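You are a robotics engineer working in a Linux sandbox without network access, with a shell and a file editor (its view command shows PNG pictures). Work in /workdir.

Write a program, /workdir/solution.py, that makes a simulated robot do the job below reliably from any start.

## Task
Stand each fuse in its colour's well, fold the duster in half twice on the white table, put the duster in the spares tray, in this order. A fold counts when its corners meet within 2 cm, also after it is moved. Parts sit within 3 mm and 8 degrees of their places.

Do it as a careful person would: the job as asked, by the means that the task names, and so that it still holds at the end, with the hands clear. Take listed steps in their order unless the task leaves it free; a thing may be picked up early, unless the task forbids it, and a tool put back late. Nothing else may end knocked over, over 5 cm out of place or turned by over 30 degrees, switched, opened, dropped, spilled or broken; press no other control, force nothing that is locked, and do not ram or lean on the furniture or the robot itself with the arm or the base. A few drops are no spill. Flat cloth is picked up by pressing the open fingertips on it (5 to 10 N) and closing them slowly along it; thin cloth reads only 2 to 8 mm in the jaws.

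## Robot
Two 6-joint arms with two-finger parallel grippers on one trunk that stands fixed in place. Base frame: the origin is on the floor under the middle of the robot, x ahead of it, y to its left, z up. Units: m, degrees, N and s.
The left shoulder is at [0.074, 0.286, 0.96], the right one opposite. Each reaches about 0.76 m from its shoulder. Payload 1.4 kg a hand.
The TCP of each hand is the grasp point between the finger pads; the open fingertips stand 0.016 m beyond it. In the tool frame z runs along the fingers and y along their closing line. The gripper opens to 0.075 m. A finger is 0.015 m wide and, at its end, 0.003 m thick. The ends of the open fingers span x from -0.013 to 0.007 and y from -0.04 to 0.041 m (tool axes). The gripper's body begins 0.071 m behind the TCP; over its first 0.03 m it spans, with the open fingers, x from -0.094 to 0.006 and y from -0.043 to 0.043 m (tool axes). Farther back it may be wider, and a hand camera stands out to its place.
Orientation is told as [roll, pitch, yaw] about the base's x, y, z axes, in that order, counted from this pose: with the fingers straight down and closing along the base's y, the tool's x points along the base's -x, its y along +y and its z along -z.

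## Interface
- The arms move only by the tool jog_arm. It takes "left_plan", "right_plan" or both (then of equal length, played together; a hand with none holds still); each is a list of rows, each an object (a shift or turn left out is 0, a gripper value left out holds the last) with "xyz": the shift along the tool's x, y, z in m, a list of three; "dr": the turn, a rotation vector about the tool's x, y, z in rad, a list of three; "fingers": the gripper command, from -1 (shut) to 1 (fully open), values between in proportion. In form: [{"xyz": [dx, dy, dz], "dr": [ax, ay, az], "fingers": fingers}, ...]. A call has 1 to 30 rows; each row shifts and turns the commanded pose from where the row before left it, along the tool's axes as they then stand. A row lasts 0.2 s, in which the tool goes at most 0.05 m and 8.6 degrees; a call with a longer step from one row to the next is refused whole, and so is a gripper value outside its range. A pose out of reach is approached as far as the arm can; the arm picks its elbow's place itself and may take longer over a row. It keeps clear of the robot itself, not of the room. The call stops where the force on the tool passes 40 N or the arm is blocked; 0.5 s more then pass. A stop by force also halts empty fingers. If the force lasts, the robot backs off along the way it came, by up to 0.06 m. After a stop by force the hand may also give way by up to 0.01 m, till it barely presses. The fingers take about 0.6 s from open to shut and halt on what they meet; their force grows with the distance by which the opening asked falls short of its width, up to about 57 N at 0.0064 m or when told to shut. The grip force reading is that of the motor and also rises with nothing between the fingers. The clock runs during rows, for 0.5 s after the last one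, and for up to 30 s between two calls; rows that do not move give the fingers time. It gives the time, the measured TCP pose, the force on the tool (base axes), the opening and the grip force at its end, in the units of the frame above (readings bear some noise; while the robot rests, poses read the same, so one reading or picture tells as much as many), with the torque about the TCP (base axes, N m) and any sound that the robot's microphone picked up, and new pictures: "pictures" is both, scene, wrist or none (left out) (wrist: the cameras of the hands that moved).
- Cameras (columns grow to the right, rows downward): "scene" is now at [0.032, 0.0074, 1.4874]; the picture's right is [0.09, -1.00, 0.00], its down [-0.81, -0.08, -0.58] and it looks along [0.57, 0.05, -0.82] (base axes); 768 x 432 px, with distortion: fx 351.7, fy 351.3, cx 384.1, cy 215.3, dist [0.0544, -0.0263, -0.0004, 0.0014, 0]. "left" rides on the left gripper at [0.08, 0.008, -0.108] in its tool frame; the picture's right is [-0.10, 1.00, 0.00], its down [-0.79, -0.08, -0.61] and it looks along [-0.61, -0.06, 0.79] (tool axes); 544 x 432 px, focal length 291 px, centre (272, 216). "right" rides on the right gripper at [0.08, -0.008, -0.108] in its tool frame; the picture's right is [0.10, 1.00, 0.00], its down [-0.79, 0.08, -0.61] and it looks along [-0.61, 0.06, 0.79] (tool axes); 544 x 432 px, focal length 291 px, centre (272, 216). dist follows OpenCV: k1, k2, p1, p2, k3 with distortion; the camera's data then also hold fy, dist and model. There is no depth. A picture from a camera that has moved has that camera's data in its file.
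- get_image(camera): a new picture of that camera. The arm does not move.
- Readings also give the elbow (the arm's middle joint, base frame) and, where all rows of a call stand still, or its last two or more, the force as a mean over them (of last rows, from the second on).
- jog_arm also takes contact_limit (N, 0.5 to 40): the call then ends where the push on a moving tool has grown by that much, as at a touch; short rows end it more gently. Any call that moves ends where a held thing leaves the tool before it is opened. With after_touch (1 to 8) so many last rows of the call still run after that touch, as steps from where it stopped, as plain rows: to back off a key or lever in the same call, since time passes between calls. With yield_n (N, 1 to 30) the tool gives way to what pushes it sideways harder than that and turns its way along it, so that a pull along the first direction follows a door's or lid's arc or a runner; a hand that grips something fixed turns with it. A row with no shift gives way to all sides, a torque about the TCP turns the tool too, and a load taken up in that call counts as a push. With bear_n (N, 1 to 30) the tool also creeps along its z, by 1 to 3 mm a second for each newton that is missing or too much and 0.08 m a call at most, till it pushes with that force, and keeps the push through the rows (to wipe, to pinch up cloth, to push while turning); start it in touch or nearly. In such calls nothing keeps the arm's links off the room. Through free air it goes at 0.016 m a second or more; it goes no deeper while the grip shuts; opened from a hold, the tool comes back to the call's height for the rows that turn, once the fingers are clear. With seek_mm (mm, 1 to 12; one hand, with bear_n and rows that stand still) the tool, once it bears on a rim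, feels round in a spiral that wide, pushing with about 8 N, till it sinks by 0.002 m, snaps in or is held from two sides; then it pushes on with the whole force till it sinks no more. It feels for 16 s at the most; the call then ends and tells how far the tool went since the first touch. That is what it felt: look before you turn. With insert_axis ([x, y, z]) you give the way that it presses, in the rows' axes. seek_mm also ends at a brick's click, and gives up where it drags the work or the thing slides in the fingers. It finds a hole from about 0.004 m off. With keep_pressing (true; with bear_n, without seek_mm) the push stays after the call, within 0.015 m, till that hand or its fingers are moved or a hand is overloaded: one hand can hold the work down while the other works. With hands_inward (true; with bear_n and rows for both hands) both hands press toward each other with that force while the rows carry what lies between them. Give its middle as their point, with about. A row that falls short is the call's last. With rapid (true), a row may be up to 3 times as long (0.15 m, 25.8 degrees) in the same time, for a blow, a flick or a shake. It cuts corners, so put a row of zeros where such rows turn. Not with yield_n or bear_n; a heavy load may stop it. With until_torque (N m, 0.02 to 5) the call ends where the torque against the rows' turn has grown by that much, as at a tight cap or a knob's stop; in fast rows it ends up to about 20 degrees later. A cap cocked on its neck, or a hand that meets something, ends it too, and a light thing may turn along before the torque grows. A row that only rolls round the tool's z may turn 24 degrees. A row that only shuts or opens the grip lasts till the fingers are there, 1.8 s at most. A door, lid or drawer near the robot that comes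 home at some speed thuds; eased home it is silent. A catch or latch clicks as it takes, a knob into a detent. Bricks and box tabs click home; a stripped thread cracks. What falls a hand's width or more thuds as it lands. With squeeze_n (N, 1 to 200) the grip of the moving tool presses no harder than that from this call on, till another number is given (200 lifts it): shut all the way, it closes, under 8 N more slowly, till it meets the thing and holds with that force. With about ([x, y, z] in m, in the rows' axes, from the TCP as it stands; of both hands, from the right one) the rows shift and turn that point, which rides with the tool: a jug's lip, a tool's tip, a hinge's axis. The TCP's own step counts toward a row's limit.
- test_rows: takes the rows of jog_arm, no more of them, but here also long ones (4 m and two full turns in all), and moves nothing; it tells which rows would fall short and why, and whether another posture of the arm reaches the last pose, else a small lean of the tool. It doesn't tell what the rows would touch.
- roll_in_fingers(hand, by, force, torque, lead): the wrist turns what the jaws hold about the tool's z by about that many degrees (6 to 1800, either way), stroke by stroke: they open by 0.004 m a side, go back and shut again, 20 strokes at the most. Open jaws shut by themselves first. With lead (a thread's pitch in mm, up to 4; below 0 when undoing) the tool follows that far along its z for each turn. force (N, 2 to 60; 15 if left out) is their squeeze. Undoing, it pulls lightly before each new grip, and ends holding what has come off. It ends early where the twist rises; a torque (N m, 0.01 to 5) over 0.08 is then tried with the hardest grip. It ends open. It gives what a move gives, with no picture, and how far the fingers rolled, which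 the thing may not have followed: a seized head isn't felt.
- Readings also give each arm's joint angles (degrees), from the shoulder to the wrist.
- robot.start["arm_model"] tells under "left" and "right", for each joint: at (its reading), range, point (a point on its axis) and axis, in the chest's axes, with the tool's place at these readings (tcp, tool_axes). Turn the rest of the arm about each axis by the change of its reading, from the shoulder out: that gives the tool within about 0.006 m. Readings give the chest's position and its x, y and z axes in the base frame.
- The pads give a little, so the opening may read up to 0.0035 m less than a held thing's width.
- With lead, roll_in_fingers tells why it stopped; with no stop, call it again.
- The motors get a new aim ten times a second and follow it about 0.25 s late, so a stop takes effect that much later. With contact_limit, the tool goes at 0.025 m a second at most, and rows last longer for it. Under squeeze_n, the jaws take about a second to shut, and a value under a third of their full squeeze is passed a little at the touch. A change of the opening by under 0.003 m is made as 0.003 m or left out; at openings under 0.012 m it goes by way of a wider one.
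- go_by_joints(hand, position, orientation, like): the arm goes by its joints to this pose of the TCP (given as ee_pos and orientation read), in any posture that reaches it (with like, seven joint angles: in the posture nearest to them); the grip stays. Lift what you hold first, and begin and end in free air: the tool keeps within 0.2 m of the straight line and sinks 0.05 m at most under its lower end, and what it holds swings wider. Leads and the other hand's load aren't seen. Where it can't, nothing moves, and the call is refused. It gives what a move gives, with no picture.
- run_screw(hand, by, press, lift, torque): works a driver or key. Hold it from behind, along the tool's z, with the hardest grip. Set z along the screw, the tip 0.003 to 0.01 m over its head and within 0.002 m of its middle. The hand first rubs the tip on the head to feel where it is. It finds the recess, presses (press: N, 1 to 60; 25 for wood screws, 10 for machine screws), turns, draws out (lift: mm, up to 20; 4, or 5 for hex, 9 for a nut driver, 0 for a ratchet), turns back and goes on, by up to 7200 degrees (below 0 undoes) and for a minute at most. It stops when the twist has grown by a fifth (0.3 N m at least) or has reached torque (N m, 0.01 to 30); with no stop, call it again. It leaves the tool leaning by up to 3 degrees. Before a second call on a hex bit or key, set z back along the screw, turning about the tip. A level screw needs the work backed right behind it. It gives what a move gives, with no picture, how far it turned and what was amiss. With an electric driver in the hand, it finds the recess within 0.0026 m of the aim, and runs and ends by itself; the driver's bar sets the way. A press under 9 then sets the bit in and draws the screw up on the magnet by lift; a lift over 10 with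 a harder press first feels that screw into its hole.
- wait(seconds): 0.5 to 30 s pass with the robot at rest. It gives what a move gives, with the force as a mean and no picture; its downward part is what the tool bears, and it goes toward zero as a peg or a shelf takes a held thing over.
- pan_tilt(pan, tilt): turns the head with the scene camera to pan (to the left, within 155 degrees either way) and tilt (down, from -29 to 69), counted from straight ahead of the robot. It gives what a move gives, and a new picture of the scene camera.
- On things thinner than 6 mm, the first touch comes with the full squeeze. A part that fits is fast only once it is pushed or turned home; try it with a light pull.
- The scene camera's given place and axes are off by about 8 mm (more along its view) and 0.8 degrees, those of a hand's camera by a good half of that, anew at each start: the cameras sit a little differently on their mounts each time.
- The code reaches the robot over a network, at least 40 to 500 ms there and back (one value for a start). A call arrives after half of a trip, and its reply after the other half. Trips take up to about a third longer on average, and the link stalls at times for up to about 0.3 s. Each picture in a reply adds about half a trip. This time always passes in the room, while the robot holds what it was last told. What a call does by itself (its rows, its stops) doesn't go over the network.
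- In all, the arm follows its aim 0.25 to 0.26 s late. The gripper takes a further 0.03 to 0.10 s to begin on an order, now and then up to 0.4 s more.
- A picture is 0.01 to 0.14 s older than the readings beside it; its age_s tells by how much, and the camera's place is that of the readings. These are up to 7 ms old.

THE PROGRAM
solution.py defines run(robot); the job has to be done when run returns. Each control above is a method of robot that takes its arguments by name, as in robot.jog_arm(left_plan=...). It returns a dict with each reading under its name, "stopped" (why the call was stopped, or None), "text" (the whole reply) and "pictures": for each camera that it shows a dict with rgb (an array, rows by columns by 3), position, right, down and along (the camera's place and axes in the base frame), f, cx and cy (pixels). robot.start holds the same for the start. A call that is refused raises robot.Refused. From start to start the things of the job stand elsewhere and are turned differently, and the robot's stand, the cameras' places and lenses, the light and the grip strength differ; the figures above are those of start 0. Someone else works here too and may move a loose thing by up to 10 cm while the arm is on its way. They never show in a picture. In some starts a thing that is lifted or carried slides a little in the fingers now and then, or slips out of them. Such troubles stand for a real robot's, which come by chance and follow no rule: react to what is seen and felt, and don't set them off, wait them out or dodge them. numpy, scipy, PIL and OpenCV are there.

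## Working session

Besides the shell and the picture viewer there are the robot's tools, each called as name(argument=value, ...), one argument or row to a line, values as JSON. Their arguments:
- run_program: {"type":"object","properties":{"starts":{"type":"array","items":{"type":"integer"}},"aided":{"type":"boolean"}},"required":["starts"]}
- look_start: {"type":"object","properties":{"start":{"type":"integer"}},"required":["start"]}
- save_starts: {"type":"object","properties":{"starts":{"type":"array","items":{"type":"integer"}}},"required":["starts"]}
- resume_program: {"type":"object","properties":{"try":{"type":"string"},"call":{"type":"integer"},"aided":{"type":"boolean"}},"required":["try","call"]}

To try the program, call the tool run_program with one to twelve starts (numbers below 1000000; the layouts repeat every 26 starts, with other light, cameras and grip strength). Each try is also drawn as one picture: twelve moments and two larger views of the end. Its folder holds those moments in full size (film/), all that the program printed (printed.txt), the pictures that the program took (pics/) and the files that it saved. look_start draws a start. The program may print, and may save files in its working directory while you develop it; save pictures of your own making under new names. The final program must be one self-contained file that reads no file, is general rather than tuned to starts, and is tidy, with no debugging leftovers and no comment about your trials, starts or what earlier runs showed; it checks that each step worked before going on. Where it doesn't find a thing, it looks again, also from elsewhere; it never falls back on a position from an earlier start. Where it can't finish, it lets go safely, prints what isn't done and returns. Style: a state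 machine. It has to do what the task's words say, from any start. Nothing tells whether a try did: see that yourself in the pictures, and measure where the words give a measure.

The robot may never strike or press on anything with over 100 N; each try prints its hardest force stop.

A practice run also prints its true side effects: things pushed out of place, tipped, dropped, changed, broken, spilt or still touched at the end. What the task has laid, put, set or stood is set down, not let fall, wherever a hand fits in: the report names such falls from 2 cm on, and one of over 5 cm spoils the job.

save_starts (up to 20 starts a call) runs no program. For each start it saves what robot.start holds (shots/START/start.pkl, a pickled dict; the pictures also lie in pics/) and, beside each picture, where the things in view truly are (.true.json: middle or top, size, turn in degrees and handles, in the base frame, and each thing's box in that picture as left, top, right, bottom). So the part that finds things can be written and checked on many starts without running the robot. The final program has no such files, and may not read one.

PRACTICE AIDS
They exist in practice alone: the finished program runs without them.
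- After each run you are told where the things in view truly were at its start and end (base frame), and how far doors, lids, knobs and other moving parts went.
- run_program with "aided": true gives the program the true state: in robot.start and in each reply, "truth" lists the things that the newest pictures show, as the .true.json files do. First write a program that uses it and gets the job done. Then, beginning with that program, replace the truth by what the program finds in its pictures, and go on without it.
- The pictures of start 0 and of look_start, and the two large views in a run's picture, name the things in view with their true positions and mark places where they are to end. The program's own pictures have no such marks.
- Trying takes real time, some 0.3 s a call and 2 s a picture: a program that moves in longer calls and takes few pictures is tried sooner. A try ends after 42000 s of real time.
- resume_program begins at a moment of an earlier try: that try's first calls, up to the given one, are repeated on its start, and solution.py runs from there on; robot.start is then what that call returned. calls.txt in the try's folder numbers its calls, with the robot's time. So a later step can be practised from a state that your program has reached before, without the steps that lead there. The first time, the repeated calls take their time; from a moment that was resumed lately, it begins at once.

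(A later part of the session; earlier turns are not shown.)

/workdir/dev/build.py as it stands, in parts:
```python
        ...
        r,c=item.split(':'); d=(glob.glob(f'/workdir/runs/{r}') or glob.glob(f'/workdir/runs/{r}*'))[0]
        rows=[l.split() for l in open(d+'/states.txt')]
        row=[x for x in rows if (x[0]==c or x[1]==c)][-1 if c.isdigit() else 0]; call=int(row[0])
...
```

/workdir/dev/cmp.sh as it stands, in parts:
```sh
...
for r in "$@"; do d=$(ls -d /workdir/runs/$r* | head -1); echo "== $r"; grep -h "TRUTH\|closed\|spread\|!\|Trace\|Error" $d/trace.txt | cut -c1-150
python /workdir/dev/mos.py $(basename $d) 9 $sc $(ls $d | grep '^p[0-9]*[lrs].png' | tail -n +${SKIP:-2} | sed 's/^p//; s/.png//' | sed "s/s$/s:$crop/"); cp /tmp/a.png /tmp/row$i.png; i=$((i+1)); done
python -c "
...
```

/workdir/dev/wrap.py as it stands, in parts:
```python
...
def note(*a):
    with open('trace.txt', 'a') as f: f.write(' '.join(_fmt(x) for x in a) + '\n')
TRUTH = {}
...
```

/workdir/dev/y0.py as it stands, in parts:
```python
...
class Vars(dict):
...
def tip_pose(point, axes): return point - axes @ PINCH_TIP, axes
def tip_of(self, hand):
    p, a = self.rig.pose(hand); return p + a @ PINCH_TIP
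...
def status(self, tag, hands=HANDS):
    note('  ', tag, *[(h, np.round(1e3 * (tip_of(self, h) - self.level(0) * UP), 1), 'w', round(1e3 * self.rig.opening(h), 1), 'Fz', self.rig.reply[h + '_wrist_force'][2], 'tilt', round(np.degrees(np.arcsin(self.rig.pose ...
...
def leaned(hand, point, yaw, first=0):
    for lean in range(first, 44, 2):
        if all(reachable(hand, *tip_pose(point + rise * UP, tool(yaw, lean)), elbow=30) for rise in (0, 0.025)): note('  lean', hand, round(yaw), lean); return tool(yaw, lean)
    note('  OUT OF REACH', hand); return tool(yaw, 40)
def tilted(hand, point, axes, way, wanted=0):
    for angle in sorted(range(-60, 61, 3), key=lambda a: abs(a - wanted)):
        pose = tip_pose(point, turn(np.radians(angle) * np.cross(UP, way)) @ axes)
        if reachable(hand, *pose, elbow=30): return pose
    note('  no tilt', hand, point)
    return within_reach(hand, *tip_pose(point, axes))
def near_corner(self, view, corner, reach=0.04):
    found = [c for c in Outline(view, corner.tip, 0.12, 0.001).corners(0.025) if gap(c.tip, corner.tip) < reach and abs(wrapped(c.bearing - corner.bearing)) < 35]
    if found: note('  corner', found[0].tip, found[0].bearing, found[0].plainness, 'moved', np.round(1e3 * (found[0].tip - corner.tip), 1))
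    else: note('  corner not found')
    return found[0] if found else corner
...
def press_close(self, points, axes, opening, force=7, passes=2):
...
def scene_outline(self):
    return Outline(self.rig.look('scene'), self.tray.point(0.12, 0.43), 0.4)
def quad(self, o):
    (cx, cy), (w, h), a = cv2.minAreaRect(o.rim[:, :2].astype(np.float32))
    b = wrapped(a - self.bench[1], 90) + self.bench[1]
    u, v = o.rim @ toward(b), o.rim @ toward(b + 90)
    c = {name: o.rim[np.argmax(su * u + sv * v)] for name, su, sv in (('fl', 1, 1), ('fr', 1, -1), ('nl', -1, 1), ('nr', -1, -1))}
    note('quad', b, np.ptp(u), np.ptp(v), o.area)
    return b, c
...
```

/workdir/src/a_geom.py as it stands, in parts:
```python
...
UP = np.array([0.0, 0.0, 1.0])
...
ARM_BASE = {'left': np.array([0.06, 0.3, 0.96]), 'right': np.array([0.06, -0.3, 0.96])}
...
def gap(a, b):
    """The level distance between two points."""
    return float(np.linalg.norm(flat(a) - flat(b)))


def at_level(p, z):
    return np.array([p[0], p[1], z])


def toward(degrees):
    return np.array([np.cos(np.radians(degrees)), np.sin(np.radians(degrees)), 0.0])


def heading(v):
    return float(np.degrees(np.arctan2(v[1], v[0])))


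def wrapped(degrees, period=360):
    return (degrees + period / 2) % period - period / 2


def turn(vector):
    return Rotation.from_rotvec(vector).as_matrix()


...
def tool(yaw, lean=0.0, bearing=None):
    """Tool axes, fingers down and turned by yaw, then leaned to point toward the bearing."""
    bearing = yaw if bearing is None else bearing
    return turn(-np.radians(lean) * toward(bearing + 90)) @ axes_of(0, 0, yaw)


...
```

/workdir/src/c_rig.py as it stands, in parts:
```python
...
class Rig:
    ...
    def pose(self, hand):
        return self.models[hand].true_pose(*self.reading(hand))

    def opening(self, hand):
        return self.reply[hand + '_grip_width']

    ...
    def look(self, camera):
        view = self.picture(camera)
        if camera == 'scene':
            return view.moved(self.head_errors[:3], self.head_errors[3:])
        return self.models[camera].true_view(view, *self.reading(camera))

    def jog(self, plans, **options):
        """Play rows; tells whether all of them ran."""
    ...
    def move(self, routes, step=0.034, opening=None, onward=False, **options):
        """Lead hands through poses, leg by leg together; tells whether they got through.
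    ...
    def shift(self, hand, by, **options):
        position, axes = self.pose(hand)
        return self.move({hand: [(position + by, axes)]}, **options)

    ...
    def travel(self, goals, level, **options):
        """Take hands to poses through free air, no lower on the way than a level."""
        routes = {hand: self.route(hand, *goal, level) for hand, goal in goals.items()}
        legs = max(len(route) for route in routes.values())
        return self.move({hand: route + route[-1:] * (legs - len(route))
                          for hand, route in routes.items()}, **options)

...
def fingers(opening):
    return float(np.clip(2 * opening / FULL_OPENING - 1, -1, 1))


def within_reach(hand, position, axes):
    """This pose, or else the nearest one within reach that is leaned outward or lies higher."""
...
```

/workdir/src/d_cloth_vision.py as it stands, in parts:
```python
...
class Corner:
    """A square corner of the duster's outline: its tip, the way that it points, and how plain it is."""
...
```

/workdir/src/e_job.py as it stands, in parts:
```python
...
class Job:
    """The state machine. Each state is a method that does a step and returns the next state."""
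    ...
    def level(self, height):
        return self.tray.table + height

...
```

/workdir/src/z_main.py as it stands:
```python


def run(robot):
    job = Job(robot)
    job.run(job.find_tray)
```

```bash
cd /workdir; grep -h cwd runs/031_start26/trace.txt; for s in 26 27 30 32 34 38; do echo "== $s"; sed -n '/ first$/,$p' runs/031_start$s/trace.txt | grep "variant\|TRUTH\|closed\|!\|no tilt\|OUT" | sed 's/TRUTH \([a-zA-Z0-9]*\) \[\[.*\]\] top/\1 top/' | cut -c1-170; done
```

```text
cwd /workdir/runs/031_start26
== 26
variant 26 {opening: 0.064}
flat top 9 | 3-0 [370 -28 -2] 2-1 [359 -22 2] 0-1 [-2 370 1] spread 533
   closed (left, [463.1 292.8 2.1], w, 2.4, Fz, 13.9, tilt, -1.2) (right, [511 -28.9 -4.1], w, 3.4, Fz, 9.6, tilt, 1.3)
pinched top 28 | 3-0 [327 -32 -2] 2-1 [313 -31 -1] 0-1 [8 372 1] spread 506
hang top 209 | 3-0 [23 -36 -38] 2-1 [-2 -43 17] 0-1 [-8 361 21] spread 404
variant 26 {opening: 0.064, share: 0.65, force: 10}
FOLD1 top 19 | 3-0 [39 -35 0] 2-1 [-1 -38 0] 0-1 [-25 368 0] spread 407
   closed (right, [485.2 144.6 -3.8], w, 3.4, Fz, 13, tilt, 0.8)
pinched top 31 | 3-0 [39 -44 0] 2-1 [13 -24 1] 0-1 [-49 309 0] spread 339
hang top 207 | 3-0 [-9 -2 38] 2-1 [72 13 6] 0-1 [28 4 -61] spread 81
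FOLD2 top 31 | 3-0 [6 -47 0] 2-1 [75 -14 -2] 0-1 [35 69 -2] spread 92
== 27
variant 27 {force: 11}
flat top 34 | 3-0 [327 5 3] 2-1 [333 7 -1] 0-1 [11 372 1] spread 507
   closed (left, [488 213.7 -1.6], w, 2.4, Fz, 15.4, tilt, -1.5) (right, [492.2 -112.7 -4.1], w, 2.4, Fz, 14.4, tilt, 1.5)
pinched top 29 | 3-0 [311 15 2] 2-1 [324 11 1] 0-1 [-16 371 2] spread 495
hang top 215 | 3-0 [58 25 68] 2-1 [34 7 2] 0-1 [-48 348 -33] spread 375
variant 27 {opening: 0.064, force: 10}
FOLD1 top 19 | 3-0 [3 27 3] 2-1 [11 17 1] 0-1 [-31 362 0] spread 390
   closed (right, [388.1 40.9 0.5], w, 3.2, Fz, 12.6, tilt, -0.4)
pinched top 50 | 3-0 [7 17 9] 2-1 [9 45 1] 0-1 [-45 305 0] spread 324
hang top 245 | 3-0 [-6 33 12] 2-1 [13 -29 58] 0-1 [-6 39 4] spread 112
FOLD2 top 39 | 3-0 [-26 7 0] 2-1 [37 -69 0] 0-1 [2 9 2] spread 104
== 30
variant 30 {opening: 0.064}
flat top 23 | 3-0 [372 -22 2] 2-1 [344 -6 4] 0-1 [-27 369 1] spread 528
   closed (left, [452.7 269.7 -0.8], w, 2.4, Fz, 9.2, tilt, -0.9) (right, [506.9 -51.7 -2.7], w, 2.4, Fz, 10.7, tilt, 1)
pinched top 21 | 3-0 [329 -15 3] 2-1 [327 -4 0] 0-1 [-17 372 0] spread 510
hang top 208 | 3-0 [11 -32 -34] 2-1 [23 -33 7] 0-1 [-5 365 29] spread 400
variant 30 {opening: 0.064, force: 10}
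FOLD1 top 28 | 3-0 [40 -31 4] 2-1 [6 -29 3] 0-1 [-42 372 0] spread 403
   closed (right, [445.5 127.4 -0.7], w, 2.4, Fz, 15, tilt, 1.1)
pinched top 38 | 3-0 [38 -33 4] 2-1 [12 -26 4] 0-1 [-55 313 0] spread 345
hang top 205 | 3-0 [1 5 29] 2-1 [20 -49 -11] 0-1 [13 0 -32] spread 55
FOLD2 top 40 | 3-0 [21 11 2] 2-1 [22 -51 0] 0-1 [11 11 1] spread 74
== 32
variant 32 {}
flat top 49 | 3-0 [244 23 0] 2-1 [352 -36 0] 0-1 [115 297 -1] spread 481
   closed (left, [502.7 155.9 -7.1], w, 2.3, Fz, 7, tilt, -1.3) (right, [476.4 -85.5 -7.6], w, 2.3, Fz, 6.6, tilt, 1.5)
pinched top 36 | 3-0 [219 14 0] 2-1 [327 -39 -1] 0-1 [116 306 -1] spread 463
hang top 219 | 3-0 [30 -45 28] 2-1 [15 7 1] 0-1 [50 334 -19] spread 339
  #174 ! left hand out of reach, approached as far as the arm can: row 20 (row 20: the arm would meet the other arm; short by 0.009 m and 0.0 degrees)
  #175 ! left hand out of reach, approached as far as the arm can: row 2 (row 2: the arm would meet the other arm; short by 0.004 m and 0.0 degrees)
  #176 ! right hand out of reach, approached as far as the arm can: row 1 (row 1: the arm would meet the other arm; short by 0.015 m and 0.0 degrees)
variant 32 {opening: 0.064, share: 0.65, force: 10}
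FOLD1 top 43 | 3-0 [-17 -62 2] 2-1 [13 10 0] 0-1 [69 365 0] spread 371
  #178 ! right hand out of reach, approached as far as the arm can: row 1 (row 1: the arm would meet the other arm; short by 0.021 m and 0.0 degrees)
  #180 ! right hand out of reach, approached as far as the arm can: row 1 (row 1: the arm would meet the other arm; short by 0.009 m and 7.0 degrees)
  #181 ! right hand out of reach, approached as far as the arm can: row 1 (row 1: the arm would meet the other arm; short by 0.006 m and 5.0 degrees)
  #182 ! right hand out of reach, approached as far as the arm can: row 1 (row 1: the arm would meet the other arm; short by 0.006 m and 5.0 degrees)
   closed (right, [300.5 -91.1 40.6], w, 0, Fz, 0.2, tilt, -23.5)
pinched top 43 | 3-0 [-17 -62 2] 2-1 [13 10 0] 0-1 [69 365 0] spread 371
== 34
variant 34 {opening: 0.064}
flat top 9 | 3-0 [369 -57 0] 2-1 [365 -46 0] 0-1 [25 368 0] spread 537
  #132 ! hardest press of base, trunk or arm so far: 47 N stops so far: 3
  #135 ! hardest press of base, trunk or arm so far: 47 N stops so far: 3
  #136 ! hardest press of base, trunk or arm so far: 47 N stops so far: 3
  #137 ! hardest press of base, trunk or arm so far: 47 N stops so far: 3
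  #138 ! hardest press of base, trunk or arm so far: 47 N stops so far: 3
  #139 ! hardest press of base, trunk or arm so far: 47 N stops so far: 3
   closed (left, [456.8 366 -0.9], w, 2.2, Fz, 9.7, tilt, -1.3) (right, [490 51.7 0.9], w, 2.5, Fz, 11.5, tilt, 0.2)
pinched top 23 | 3-0 [324 -51 -1] 2-1 [324 -46 -1] 0-1 [32 371 1] spread 509
  #142 ! hardest press of base, trunk or arm so far: 47 N stops so far: 3
  #143 ! hardest press of base, trunk or arm so far: 47 N stops so far: 3
  #144 ! hardest press of base, trunk or arm so far: 47 N stops so far: 3
hang top 213 | 3-0 [25 -28 -37] 2-1 [26 -40 5] 0-1 [11 354 36] spread 395
  #146 ! hardest press of base, trunk or arm so far: 47 N stops so far: 3
  #147 ! hardest press of base, trunk or arm so far: 47 N stops so far: 3
  #148 ! the right forearm leant on something, up to 6 N hardest press of base, trunk or arm so far: 47 N stops so far: 3
variant 34 {}
FOLD1 top 19 | 3-0 [38 -33 1] 2-1 [5 -32 0] 0-1 [3 369 0] spread 402
  OUT OF REACH right
  #150 ! hardest press of base, trunk or arm so far: 47 N stops so far: 3
  OUT OF REACH right
  #152 ! right hand out of reach, approached as far as the arm can: row 3 (row 3: the arm is stretched; short by 0.008 m and 1.0 degrees) hardest press of base, trunk or 
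  #153 ! right hand out of reach, approached as far as the arm can: row 2 (row 2: the arm is stretched; short by 0.008 m and 0.0 degrees) hardest press of base, trunk or 
  #154 ! right hand out of reach, approached as far as the arm can: row 2 (row 2: the arm is stretched; short by 0.007 m and 0.0 degrees) hardest press of base, trunk or 
  #155 ! hardest press of base, trunk or arm so far: 47 N stops so far: 3
   closed (right, [427.4 203.4 99.3], w, 0, Fz, 0.7, tilt, 4.6)
pinched top 19 | 3-0 [38 -33 1] 2-1 [5 -32 0] 0-1 [3 369 0] spread 402
== 38
variant 38 {opening: 0.064}
flat top 27 | 3-0 [369 -46 3] 2-1 [318 -33 -1] 0-1 [-9 370 1] spread 519
   closed (left, [455.5 309.5 -0.7], w, 2.2, Fz, 10.9, tilt, -0.6) (right, [488.1 -11.7 0.2], w, 2.5, Fz, 8.9, tilt, 1.8)
pinched top 21 | 3-0 [310 -29 3] 2-1 [328 -19 2] 0-1 [11 372 1] spread 504
hang top 213 | 3-0 [25 -42 -43] 2-1 [27 -45 7] 0-1 [-14 360 36] spread 408
variant 38 {opening: 0.064, share: 0.65, force: 10}
FOLD1 top 23 | 3-0 [41 -42 5] 2-1 [5 -38 1] 0-1 [-38 371 0] spread 411
  OUT OF REACH right
  #159 ! right hand out of reach, approached as far as the arm can: row 9 (row 9: the arm is stretched; short by 0.008 m and 1.0 degrees)
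  #161 ! right hand out of reach, approached as far as the arm can: row 1 (row 1: the arm is stretched; short by 0.008 m and 0.0 degrees)
  #162 ! right hand out of reach, approached as far as the arm can: row 9 (row 9: the arm is stretched; short by 0.005 m and 1.0 degrees)
   closed (right, [459.9 201.8 5.5], w, 3.6, Fz, 8.7, tilt, 2)
pinched top 33 | 3-0 [36 -45 5] 2-1 [13 -33 1] 0-1 [-40 317 0] spread 354
  #166 ! right hand out of reach, approached as far as the arm can: row 15 (row 15: the arm is stretched; short by 0.017 m and 2.0 degrees)
hang top 205 | 3-0 [-3 16 48] 2-1 [22 -11 -25] 0-1 [22 -6 -34] spread 51
FOLD2 top 44 | 3-0 [10 -39 8] 2-1 [27 15 -2] 0-1 [14 44 -2] spread 46
```

```bash
cd /workdir && cat > dev/grid.py <<'E'
"""grid.py RUN from_state cams scale crop starts... : one row of pictures per start, from a state on"""
import sys,glob,re,cv2,numpy as np
run,state,cams,sc,crop=sys.argv[1:6]; sc=float(sc); x0,y0,x1,y1=map(int,crop.split(','))
state,_,until=state.partition(':')
rows=[]
for s in sys.argv[6:] or [d.split('start')[1] for d in sorted(glob.glob(f'/workdir/runs/{run}_*'))]:
    d=f'/workdir/runs/{run}_start{s}'; st=[l.split()[:2] for l in open(d+'/states.txt')]
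    n=[int(a) for a,b in st if b==state]; m=[int(a) for a,b in st if b==until]
    if not n: continue
    row=[]
    for f in sorted(glob.glob(d+'/p[0-9]*.png')):
        k,c=re.search(r'p(\d+)(\w)\.png',f).groups()
        if int(k)>n[0] and c in cams and not (m and int(k)>m[0]):
            im=cv2.imread(f)
            im=im[y0:y1,x0:x1] if c=='s' else cv2.resize(im,(int(544*(y1-y0)/432),y1-y0),interpolation=cv2.INTER_AREA)
            im=cv2.resize(im,None,fx=sc,fy=sc,interpolation=cv2.INTER_AREA if sc<1 else cv2.INTER_CUBIC); cv2.putText(im,f'{s}:{k}{c}',(2,12),0,0.45,(0,0,255),1); row.append(im)
    if row: rows.append(np.hstack(row))
W=max(r.shape[1] for r in rows)
if W<800 and len(rows)>3:
    per=1600//W; rows=[np.pad(r,((0,0),(0,W-r.shape[1]),(0,0))) for r in rows]; rows=[np.hstack(rows[i:i+per]) for i in range(0,len(rows),per)]; W=max(r.shape[1] for r in rows)
cv2.imwrite('/tmp/a.png',np.vstack([np.pad(r,((0,0),(0,W-r.shape[1]),(0,0))) for r in rows]))
E
python dev/grid.py 031 spread s 0.85 200,80,500,330 26 27 30 32 34 38
```

```text
(no output)
```

View /tmp/a.png

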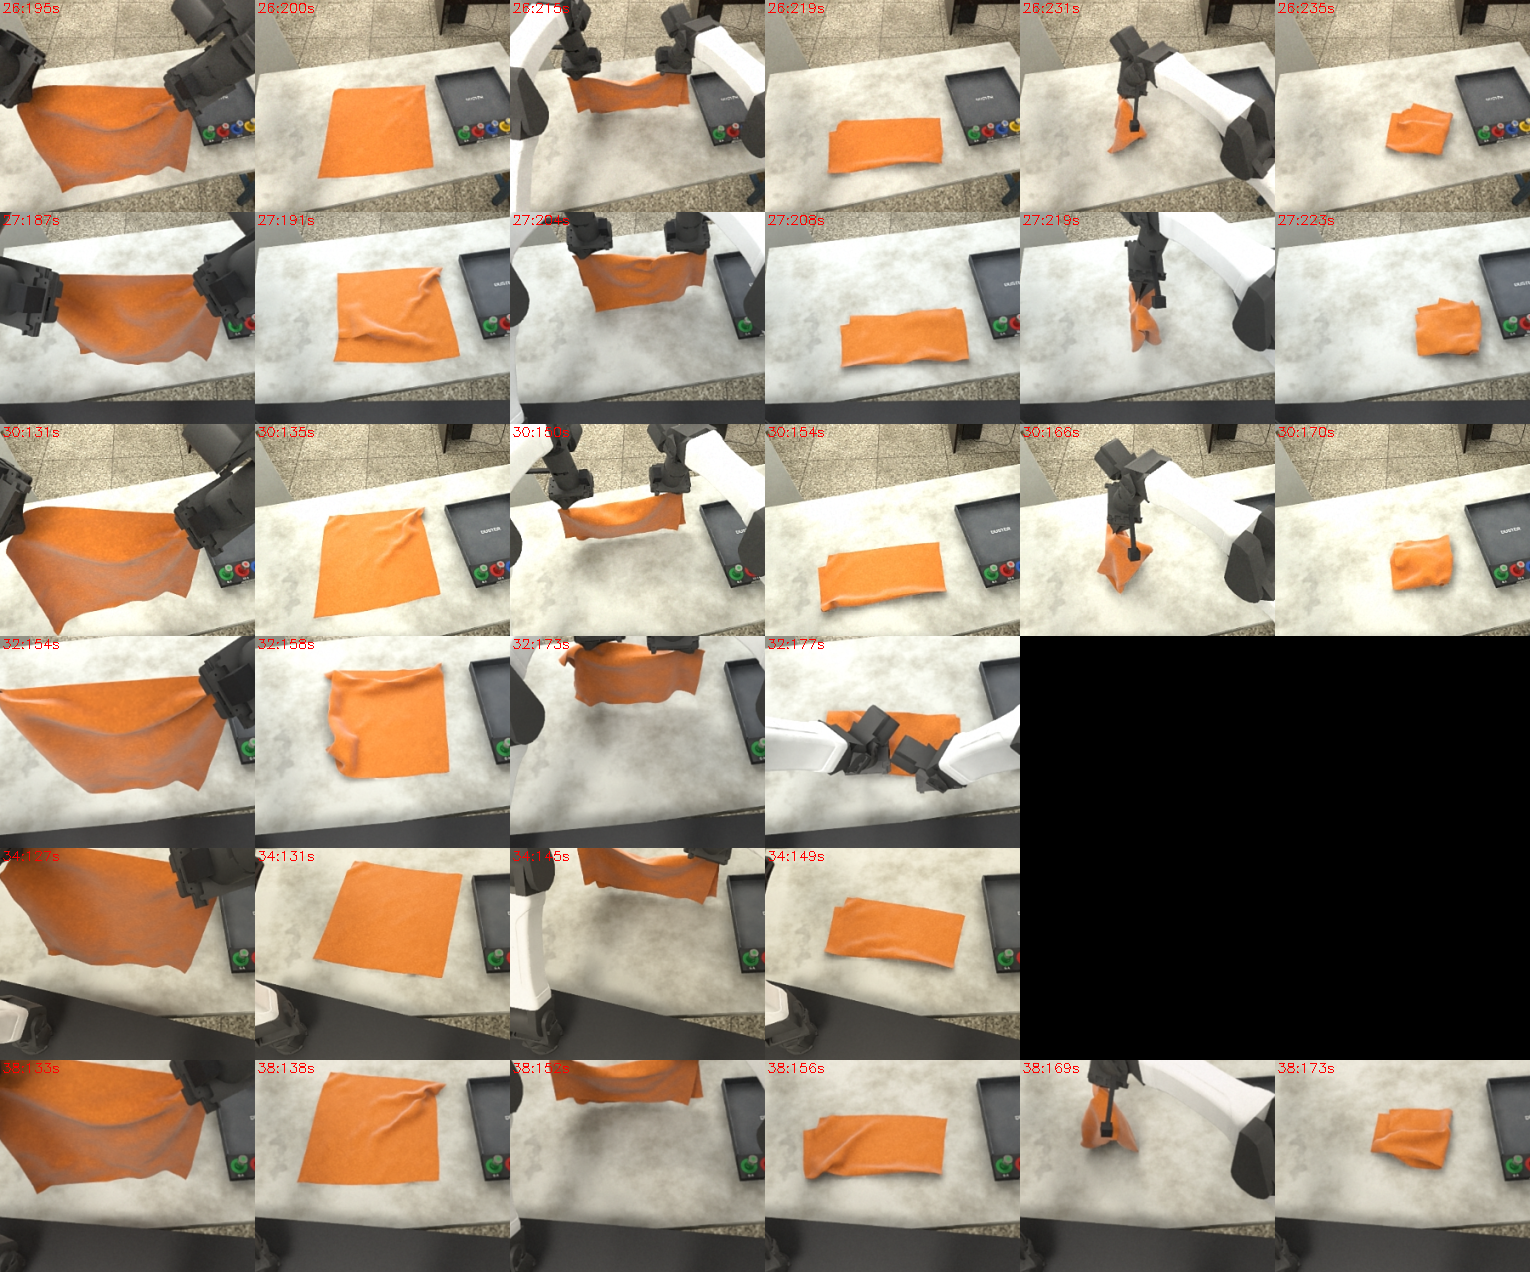

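```bash
cd /workdir && for s in 26 34 38 ; do echo "== $s"; sed -n '/ first$/,/ second$/p' runs/031_start$s/trace.txt | grep -v "pic \|hardest" | cut -c1-150 | head -16; done; for s in 29 33 37; do sed -n '/ first$/,/ second$/p' runs/031_start$s/trace.txt | grep "variant\|closed" | cut -c1-150; done
```

```text
== 26
#199 t=352 first
variant 26 {opening: 0.064}
TRUTH flat [[339 263 3] [341 -108 2] [700 -130 4] [710 234 1]] top 9 | 3-0 [370 -28 -2] 2-1 [359 -22 2] 0-1 [-2 370 1] spread 533
quad 3.617 0.3872 0.3797 0.1408
  lean left -86 0
  lean right 94 16
  corner [0.2834 0.3004 0.7307] 139.9 0.9225 moved [-14.6 -9 0]
  corner [0.3312 -0.0581 0.7307] -129.6 0.8222 moved [-10.3 0 0]
   arrive {left: [4.6542 -0.8907 0.3988], right: [-3.234 -0.8196 -5.9776]} ([0 0.4 0.4], [0.5 -0.9 -0.2])
   arrive {left: [-1.8265 -0.0172 -3.9029], right: [-1.9444 -2.1375 -7.1255]} ([-0.2 -0.4 0.2], [0.2 -0.6 -0.3])
   pressed (left, [466.9 291.7 3.1], w, 63.9, Fz, 12.4, tilt, -0.4) (right, [513.5 -27.5 -3.4], w, 64.3, Fz, 7.8, tilt, 0.6)
   aim [469.3 292.1 730.7] [514.6 -26.5 730.7]
   closed (left, [463.1 292.8 2.1], w, 2.4, Fz, 13.9, tilt, -1.2) (right, [511 -28.9 -4.1], w, 3.4, Fz, 9.6, tilt, 1.3)
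TRUTH pinched [[365 264 3] [357 -109 2] [671 -140 1] [691 232 1]] top 28 | 3-0 [327 -32 -2] 2-1 [313 -31 -1] 0-1 [8 372 1] spread 506
   up (left, [468.1 293.8 190.7], w, 2.4, Fz, -1.2, tilt, -0.9) (right, [513.7 -27.7 183.3], w, 2.4, Fz, -1.3, tilt, -10.2)
TRUTH hang [[563 259 45] [571 -102 24] [569 -145 41] [587 223 7]] top 209 | 3-0 [23 -36 -38] 2-1 [-2 -43 17] 0-1 [-8 361 21] spread 404
== 34
#130 t=270 first
variant 34 {opening: 0.064}
TRUTH flat [[338 339 2] [313 -29 2] [678 -75 2] [706 282 2]] top 9 | 3-0 [369 -57 0] 2-1 [365 -46 0] 0-1 [25 368 0] spread 537
quad 1.66 0.3896 0.3762 0.1399
  lean left -88 0
  lean right 92 24
  corner [0.2764 0.3819 0.7394] 136.8 0.9215 moved [-11.3 -5 0]
  corner [0.3051 0.0257 0.7394] -134.6 0.7933 moved [-12.6 3.2 0]
   arrive {left: [-0.5746 -0.2858 -1.3759], right: [-0.1304 -0.196 -0.6561]} ([-0.1 -0.2 0.2], [0.1 0.3 -0.3])
   pressed (left, [461 365.5 -0.7], w, 64.1, Fz, 9.2, tilt, -0.4) (right, [488.7 50 1.1], w, 63.7, Fz, 10.1, tilt, 0.4)
   aim [461.9 367.3 739.4] [489.5 51 739.4]
   closed (left, [456.8 366 -0.9], w, 2.2, Fz, 9.7, tilt, -1.3) (right, [490 51.7 0.9], w, 2.5, Fz, 11.5, tilt, 0.2)
TRUTH pinched [[366 340 3] [334 -31 2] [658 -76 1] [690 290 2]] top 23 | 3-0 [324 -51 -1] 2-1 [324 -46 -1] 0-1 [32 371 1] spread 509
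   up (left, [461.9 367.3 190.9], w, 2.2, Fz, -0.7, tilt, -0.4) (right, [488.3 52.3 188.8], w, 2.5, Fz, 0.7, tilt, -11)
TRUTH hang [[558 323 52] [546 -31 16] [572 -71 21] [583 295 15]] top 213 | 3-0 [25 -28 -37] 2-1 [26 -40 5] 0-1 [11 354 36] spread 395
   laid (left, [314.8 363.1 16.7], w, 2.2, Fz, -0.4, tilt, 23.2) (right, [344.1 46 16.6], w, 2.5, Fz, 1.3, tilt, -23.2)
== 38
#137 t=261 first
variant 38 {opening: 0.064}
TRUTH flat [[315 309 3] [324 -61 2] [643 -94 1] [683 263 6]] top 27 | 3-0 [369 -46 3] 2-1 [318 -33 -1] 0-1 [-9 370 1] spread 519
quad -1.637 0.3809 0.3779 0.1317
  lean left -92 0
  lean right 88 12
  corner [0.275 0.3341 0.7401] 134.8 0.8667 moved [-15.6 -8.6 0]
  corner [0.3108 -0.0253 0.7401] -130.1 0.8506 moved [-9.8 1 0]
   arrive {left: [0.8329 0.4713 0.2724], right: [-1.1252 -0.9505 -1.9344]} ([-0.1 0.4 0.2], [0.1 -0.4 -0.3])
   pressed (left, [458.5 308.5 -0.2], w, 63.4, Fz, 10.5, tilt, 0.1) (right, [493.8 -10.6 -0.1], w, 63.4, Fz, 9.7, tilt, 0.5)
   aim [459.4 308.8 740.1] [496.3 -10.6 740.1]
   closed (left, [455.5 309.5 -0.7], w, 2.2, Fz, 10.9, tilt, -0.6) (right, [488.1 -11.7 0.2], w, 2.5, Fz, 8.9, tilt, 1.8)
TRUTH pinched [[349 314 3] [339 -58 2] [667 -78 4] [659 285 6]] top 21 | 3-0 [310 -29 3] 2-1 [328 -19 2] 0-1 [11 372 1] spread 504
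   up (left, [459.1 310.2 193.7], w, 2.1, Fz, -0.7, tilt, -0) (right, [496 -10.2 195.3], w, 2.5, Fz, -0.9, tilt, -11.1)
TRUTH hang [[532 312 59] [546 -48 23] [572 -93 30] [557 270 16]] top 213 | 3-0 [25 -42 -43] 2-1 [27 -45 7] 0-1 [-14 360 36] spread 408
   laid (left, [300.6 314.5 18.5], w, 2.1, Fz, 1.4, tilt, 23.8) (right, [336.5 -8.5 19.8], w, 2.5, Fz, 0.5, tilt, -22.9)
variant 29 {opening: 0.036}
   closed (left, [478 259.9 -5.3], w, 0, Fz, 12.2, tilt, -0.8) (right, [492.2 -61.8 -1.9], w, 1.7, Fz, 9.1, tilt, 0.7)
variant 33 {opening: 0.036}
   closed (left, [467.9 304.4 -2], w, 0, Fz, 9.3, tilt, -1.1) (right, [504.1 -17 -6.9], w, 1.8, Fz, 9, tilt, 1.3)
variant 37 {opening: 0.036}
   closed (left, [446.3 245.1 2.8], w, 0, Fz, 12.3, tilt, -0.7) (right, [502.8 -81.7 -4.8], w, 2, Fz, 10.7, tilt, 1.2)
```

```bash
cd /workdir && python dev/grid.py 031 first:second lr 1.1 200,80,500,330 26 34 29
```

```text
(no output)
```

View /tmp/a.png

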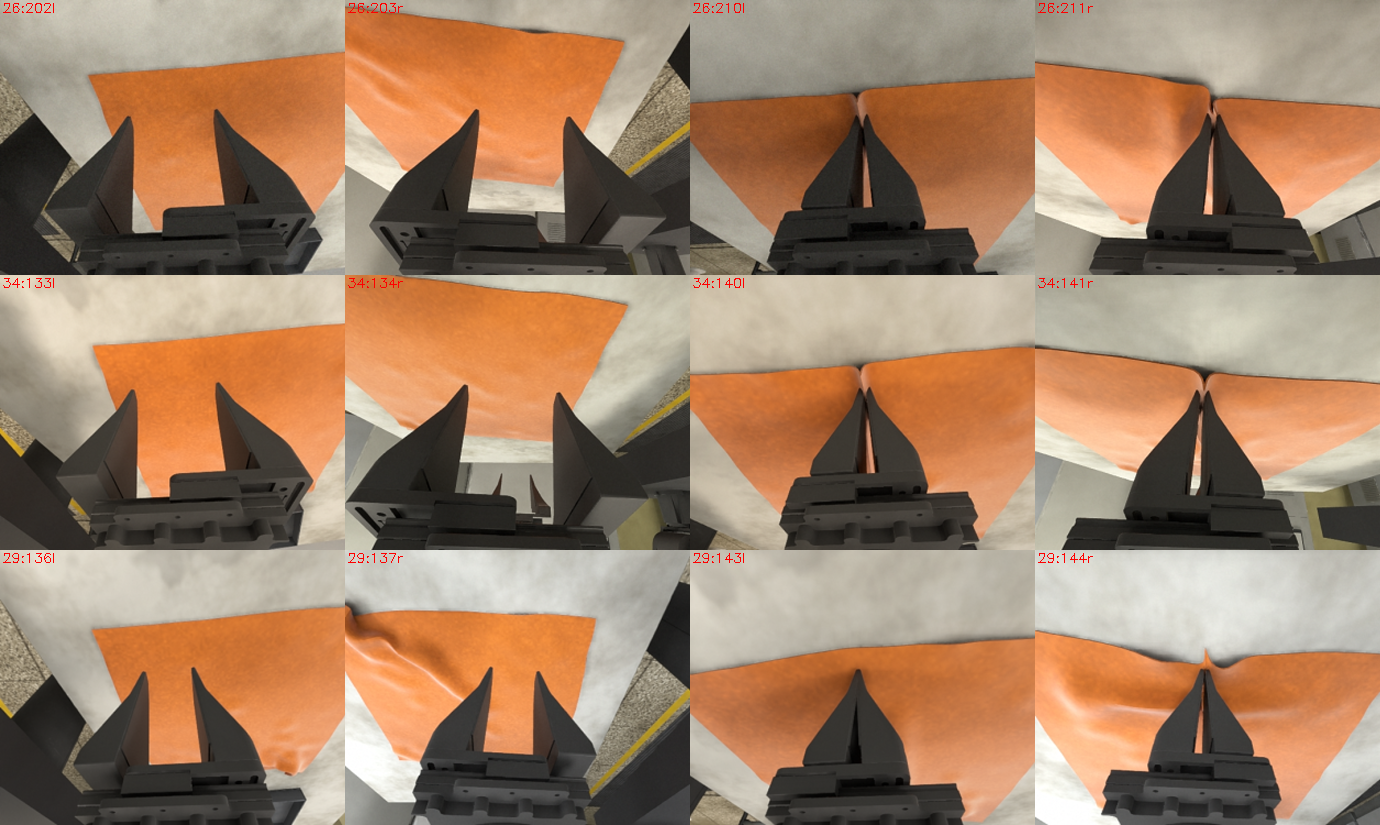

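```bash
cd /workdir
grep -h "def release" -A12 dev/x3.py | cut -c1-220; for r in 017 020 021; do echo == $r; grep -h "TRUTH\|aimed\|^(\[\|!" runs/${r}_start10/trace.txt | tail -7 | cut -c1-150; done; python - <<'E'
import glob,cv2,numpy as np
rows=[]
for r in ('017','020','021'):
    fs=sorted(glob.glob(f'/workdir/runs/{r}_start10/p[0-9]*.png'))[-5:]
    row=[]
    for f in fs:
        im=cv2.imread(f); im=cv2.resize(im[120:340,240:520],(340,270)) if f.endswith('s.png') else cv2.resize(im,(340,270),interpolation=cv2.INTER_AREA)
        cv2.putText(im,r+f[-9:-4],(2,12),0,0.45,(0,0,255),1); row.append(im)
    rows.append(np.hstack(row))
cv2.imwrite('/tmp/a.png',np.vstack(rows))
E
```

```text
def release(self, points, axes, opening=0.05, force=2):
    rig = self.rig
    rig.move({h: [tip_pose(p, axes[h]), pressed(h, p, axes[h], force)] for h, p in points.items()}, step=0.006, onward=True)
    status(self, 'pressed', points)
    for h in points: rig.look(h)
    truth(self, 'pressed')
    rig.jog({h: [{'fingers': fingers(w)} for w in np.arange(0.012, opening + 0.001, 0.0054)] + [{}] for h in points})
    for h in points: rig.look(h)
    truth(self, 'opened')
    rig.move({h: [within_reach(h, *tip_pose(p + 0.06 * UP, axes[h]))] for h, p in points.items()}, step=0.012, onward=True)
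    for h in points: rig.look(h)
    truth(self, 'released')
def fold(self):
== 017
TRUTH over [[0.436 0.322 0.741] [0.502 -0.047 0.741] [0.509 -0.034 0.785] [0.427 0.287 0.756]] 0.46 0.786 {}
   aimed left [429.972 282.972 14.8523] w 0.0023 52.9 F (0.9, -1, 0.7)
   aimed right [497.089 -33.9198 17.2349] w 0.0023 53.4 F (1, 1.9, -0.3)
TRUTH pressed [[0.436 0.323 0.741] [0.496 -0.045 0.741] [0.507 -0.038 0.762] [0.429 0.296 0.742]] 0.45 0.786 {}
TRUTH opened [[0.436 0.323 0.741] [0.491 -0.051 0.741] [0.52 -0.031 0.75] [0.442 0.315 0.741]] 0.47 0.784 {}
TRUTH released [[0.436 0.321 0.741] [0.491 -0.051 0.741] [0.519 -0.032 0.751] [0.438 0.317 0.745]] 0.46 0.784 {}
TRUTH free [[0.436 0.321 0.741] [0.491 -0.051 0.741] [0.519 -0.032 0.751] [0.438 0.317 0.745]] 0.46 0.784 {}
== 020
TRUTH over [[0.446 0.221 0.779] [0.49 -0.093 0.778] [0.543 -0.1 0.742] [0.45 0.255 0.741]] 0.5 0.794 {}
   aimed left [453.45 222.514 17.8554] w 0.002 14.6 F (0, -0.9, 0.9)
   aimed right [523.119 -93.0176 13.9192] w 0.0025 28.7 F (-2.5, -0.3, -0.9)
TRUTH pressed [[0.445 0.231 0.745] [0.516 -0.091 0.744] [0.547 -0.099 0.742] [0.444 0.26 0.741]] 0.5 0.759 {}
TRUTH opened [[0.43 0.215 0.743] [0.506 -0.087 0.742] [0.53 -0.089 0.745] [0.434 0.247 0.741]] 0.48 0.759 {}
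TRUTH released [[0.448 0.246 0.754] [0.513 -0.094 0.743] [0.533 -0.096 0.742] [0.434 0.252 0.741]] 0.5 0.759 {}
TRUTH free [[0.448 0.246 0.754] [0.513 -0.094 0.743] [0.533 -0.096 0.742] [0.434 0.252 0.741]] 0.5 0.759 {}
== 021
TRUTH over [[0.433 0.219 0.797] [0.479 -0.094 0.798] [0.542 -0.1 0.742] [0.449 0.256 0.741]] 0.5 0.814 {}
   aimed left [442.54 213.668 19.9681] w 0.002 14.2 F (-0.3, -0.4, 0.8)
   aimed right [511.446 -89.7134 19.4374] w 0.0025 28.8 F (-0.5, 0.5, -0.5)
([0.4388 0.2135 0.758], [0.5091 -0.0912 0.758])
TRUTH aimed [[0.434 0.223 0.761] [0.503 -0.089 0.762] [0.543 -0.1 0.742] [0.45 0.257 0.741]] 0.5 0.778 {}
  #187 ! right hand out of reach, approached as far as the arm can: row 1 (row 1: the arm can't take that pose from this posture; short by 0.012 m and
TRUTH free [[0.46 0.253 0.741] [0.526 -0.102 0.743] [0.544 -0.1 0.742] [0.45 0.258 0.741]] 0.51 0.759 {}
```

View /tmp/a.png

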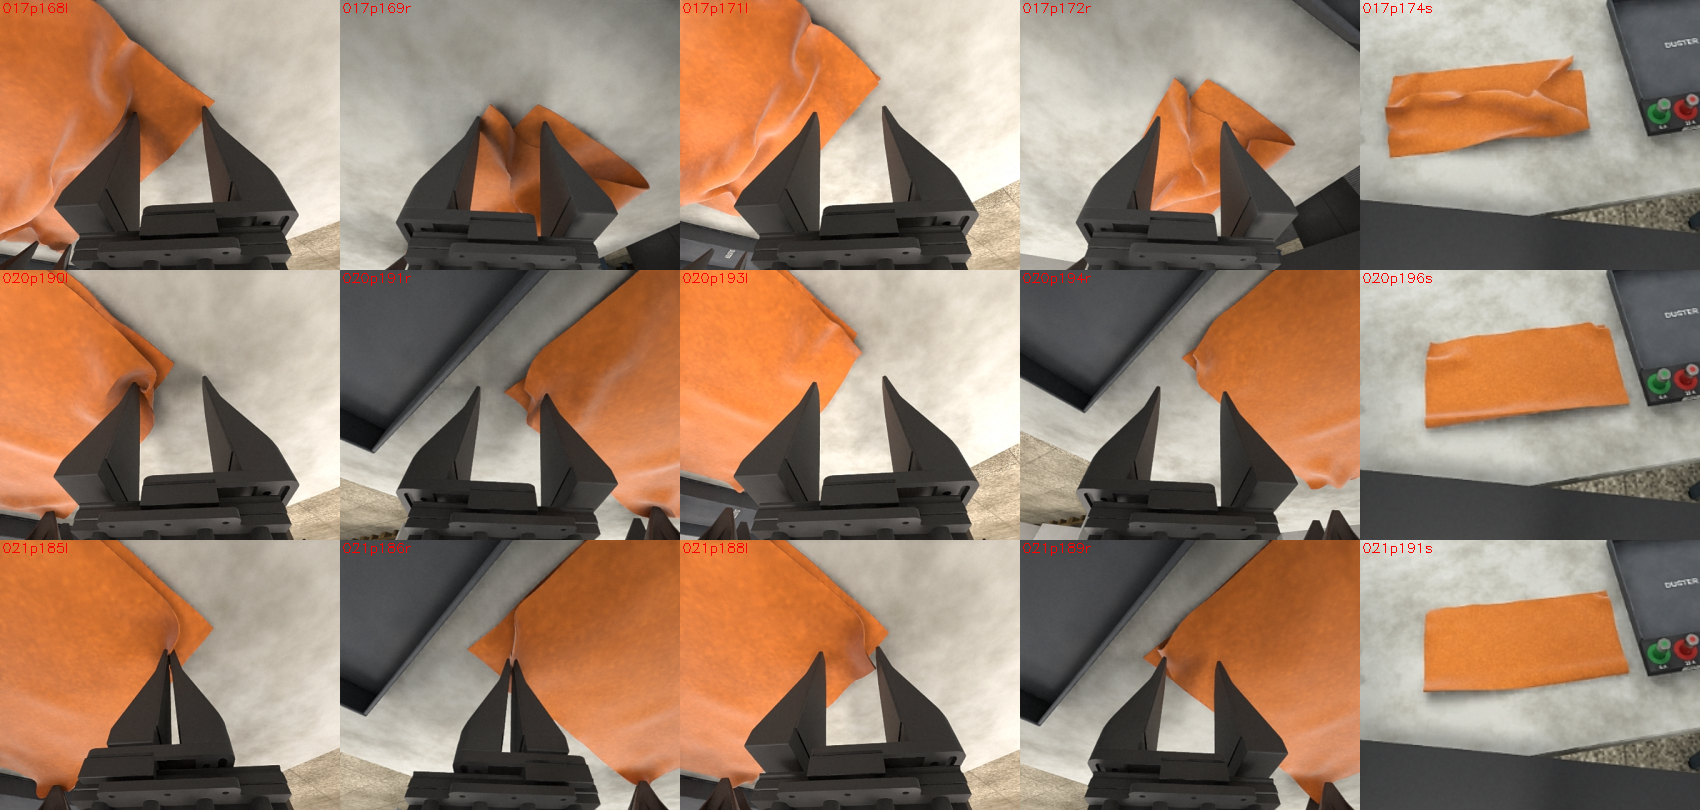

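```bash
cd /workdir
cat > dev/y1.py <<'E'
def own(k): return np.array(TRUTH['duster']['own_corners'][k])
def corner_pinch(self, h, tip, bearing, opening, outside=0.007, force=4, tilt=3):
    rig = self.rig
    point = tip + (outside - opening / 2) * toward(bearing)
    yaw = min((wrapped(bearing + s) for s in (90, -90)), key=lambda y: abs(y - heading(point - ARM_BASE[h])))
    axes = turn(np.radians(tilt) * toward(bearing + 90)) @ leaned(h, point, yaw)
    rig.travel({h: within_reach(h, *tip_pose(point + 0.03 * UP, axes))}, self.level(0.05), opening=opening)
    press_close(self, {h: point}, {h: axes}, opening, force, passes=1)
    return point, axes
def first(self):
    rig = self.rig; h, k = 'left', 0
    o = scene_outline(self); b, c = quad(self, o)
    rig.travel({h: within_reach(h, *tip_pose(c['nl'] + 0.07 * UP + [0.03, -0.02, 0], tool(45)))}, self.level(0.1), opening=0.05)
    tip = near_corner(self, rig.look(h), Corner(c['nl'], b + 135)); off = tip.tip - own(k); note('off', off)
    home, out = tip.tip, toward(tip.bearing)
    for n, v in enumerate(TRIALS[int(os.getcwd().split('start')[1]) % len(TRIALS)]):
        V = Vars(opening=0.05, tilt=0, z=0.02, wide=0.04, sweep=0.0, rise=0.0, force=4); V.update(v); note('trial', n, v)
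        way = -out if n % 2 == 0 else out
        now = at_level(own(k) + off, home[2])
        point, axes = corner_pinch(self, h, now, heading(-way), V.opening, force=V.force)
        if rig.opening(h) < 0.001: note('MISSED'); rig.shift(h, 0.05 * UP); rig.look(h); note('   corner', np.round(1e3 * (own(k) + off - now))); point, axes = corner_pinch(self, h, at_level(own(k) + off, home[2]), heading(-way), 0.05)
        goal = home - 0.25 * out if n % 2 == 0 else home
        land = goal - (V.opening - 0.012) * way
        mid, r = (point + land) / 2, gap(point, land) / 2
        path = [tilted(h, mid - r * np.cos(a) * way + (0.8 * r * np.sin(a) + V.z * a / np.pi) * UP, axes, way, V.tilt * a / np.pi) for a in np.radians([25, 50, 75, 100, 125, 150, 180])]
        rig.move({h: path}, step=0.018, onward=True); status(self, 'aimed', [h]); rig.look(h); at = tip_of(self, h)
        M = np.array([way, np.cross(UP, way), UP]); note('   held', np.round(1e3 * M @ (own(k) + off - at)))
        p, a = path[-1]
        if V.sweep: rig.move({h: [(p + V.sweep * way + V.rise * UP, a)]}, step=0.008, opening=V.wide, onward=True)
        else: rig.jog({h: [{'fingers': fingers(V.wide)}, {}, {}]})
        rig.move({h: [(rig.pose(h)[0] + 0.06 * UP + 0.01 * way, a)]}, step=0.02); rig.look(h)
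        note('   RESULT', v, np.round(1e3 * M @ (own(k) + off - at_level(at, home[2]))))
    return None
Job.first = first
TRIALS = [[dict(), dict(tilt=40, z=0.025, wide=0.03, sweep=0.04, rise=0.03), dict(z=0.012, wide=0.02, sweep=0.06), dict(tilt=40, z=0.014, wide=0.016, sweep=0.06), dict(opening=0.036), dict(opening=0.036, tilt=40, z=0.02, wide=0.02, sweep=0.05, rise=0.01)],
          [dict(opening=0.036, z=0.012, wide=0.02, sweep=0.05), dict(opening=0.036, z=0.03, wide=0.06), dict(z=0.035, wide=0.07), dict(opening=0.028, z=0.015), dict(z=0.02, wide=0.04, sweep=0.05), dict(opening=0.06, tilt=40, z=0.02, wide=0.02, sweep=0.06)]]
E
sed -i "s/% len(TRIALS)\]/\/\/ 2 % len(TRIALS)]/" dev/y1.py; sed -i "s/TRIALS\[int(os.getcwd().split('start')\[1\]) \/\/ 2 % len(TRIALS)\]/TRIALS['start34' in os.getcwd()]/" dev/y1.py; grep -n "enumerate" dev/y1.py; python dev/build.py extra=ytr,y0,y1 resume=031_start26:first,031_start34:first
```

```text
16:    for n, v in enumerate(TRIALS['start34' in os.getcwd()]):
resume runs/031_start26 call 199 first
resume runs/031_start34 call 130 first
1434 lines
```

resume_program(
  try="runs/031_start26",
  call=199,
  aided=true,
)

```text
start 26: the program ran to its end; ended at 485 s after 78 calls; force stops 0; side effects: none; picture: runs/032_start26/film.png
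truly, at the start (base frame, m): green spare fuse middle [0.397, -0.263, 0.769], turned -96.0 degrees; red spare fuse middle [0.496, -0.064, 0.769], turned -45.0 degrees; blue spare fuse middle [0.402, -0.377, 0.769], turned -85.0 degrees; yellow spare fuse middle [0.382, -0.162, 0.769], turned -106.0 degrees; white spare fuse middle [0.405, -0.336, 0.769], turned -78.0 degrees; duster middle [0.502, 0.25, 0.762], its own corners [[0.434, 0.33, 0.741], [0.428, 0.2, 0.768], [0.493, 0.147, 0.741], [0.597, 0.379, 0.741]], 29% lying open; white table top [0.581, 0.05, 0.74], turned -77.0 degrees; spares tray top [0.642, -0.243, 0.744], turned -77.0 degrees; spares tray middle [0.612, -0.25, 0.755], turned -77.0 degrees
truly, at the end (base frame, m): green spare fuse middle [0.465, -0.178, 0.773], turned -96.0 degrees; red spare fuse middle [0.476, -0.228, 0.773], turned -6.0 degrees; blue spare fuse middle [0.487, -0.278, 0.773], turned -85.0 degrees; yellow spare fuse middle [0.499, -0.328, 0.773], turned -109.0 degrees; white spare fuse middle [0.514, -0.384, 0.773], turned -80.0 degrees; duster middle [0.473, 0.152, 0.741], its own corners [[0.275, 0.313, 0.747], [0.311, -0.04, 0.742], [0.68, -0.014, 0.742], [0.628, 0.348, 0.741]], 95% lying open; white table top [0.581, 0.05, 0.74], turned -77.0 degrees; spares tray top [0.642, -0.243, 0.744], turned -77.0 degrees; spares tray middle [0.612, -0.25, 0.755], turned -77.0 degrees
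Not done: stand the fuses in their wells; fold the duster twice; put the duster in the tray
```

resume_program(
  try="runs/031_start34",
  call=130,
  aided=true,
)

```text
start 34: the program ran to its end; ended at 408 s after 78 calls; force stops 0; side effects: none; picture: runs/033_start34/film.png
truly, at the start (base frame, m): green spare fuse middle [0.317, -0.218, 0.769], turned -60.0 degrees; red spare fuse middle [0.285, -0.092, 0.769], turned -85.0 degrees; blue spare fuse middle [0.364, -0.336, 0.769], turned -61.0 degrees; yellow spare fuse middle [0.292, -0.139, 0.769], turned -83.0 degrees; white spare fuse middle [0.337, -0.283, 0.769], turned -91.0 degrees; duster middle [0.402, 0.316, 0.762], its own corners [[0.329, 0.391, 0.741], [0.331, 0.261, 0.768], [0.4, 0.212, 0.741], [0.488, 0.45, 0.741]], 29% lying open; white table top [0.493, 0.121, 0.74], turned -74.0 degrees; spares tray top [0.575, -0.167, 0.744], turned -74.0 degrees; spares tray middle [0.545, -0.176, 0.755], turned -74.0 degrees
truly, at the end (base frame, m): green spare fuse middle [0.394, -0.113, 0.773], turned -60.0 degrees; red spare fuse middle [0.409, -0.164, 0.773], turned -126.0 degrees; blue spare fuse middle [0.423, -0.211, 0.773], turned -63.0 degrees; yellow spare fuse middle [0.437, -0.261, 0.773], turned -73.0 degrees; white spare fuse middle [0.452, -0.311, 0.773], turned -91.0 degrees; duster middle [0.445, 0.232, 0.742], its own corners [[0.282, 0.382, 0.741], [0.274, 0.05, 0.742], [0.641, 0.062, 0.742], [0.603, 0.42, 0.742]], 90% lying open; white table top [0.493, 0.121, 0.74], turned -74.0 degrees; spares tray top [0.575, -0.167, 0.744], turned -74.0 degrees; spares tray middle [0.545, -0.176, 0.755], turned -74.0 degrees
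Not done: fold the duster twice; put the duster in the tray
```

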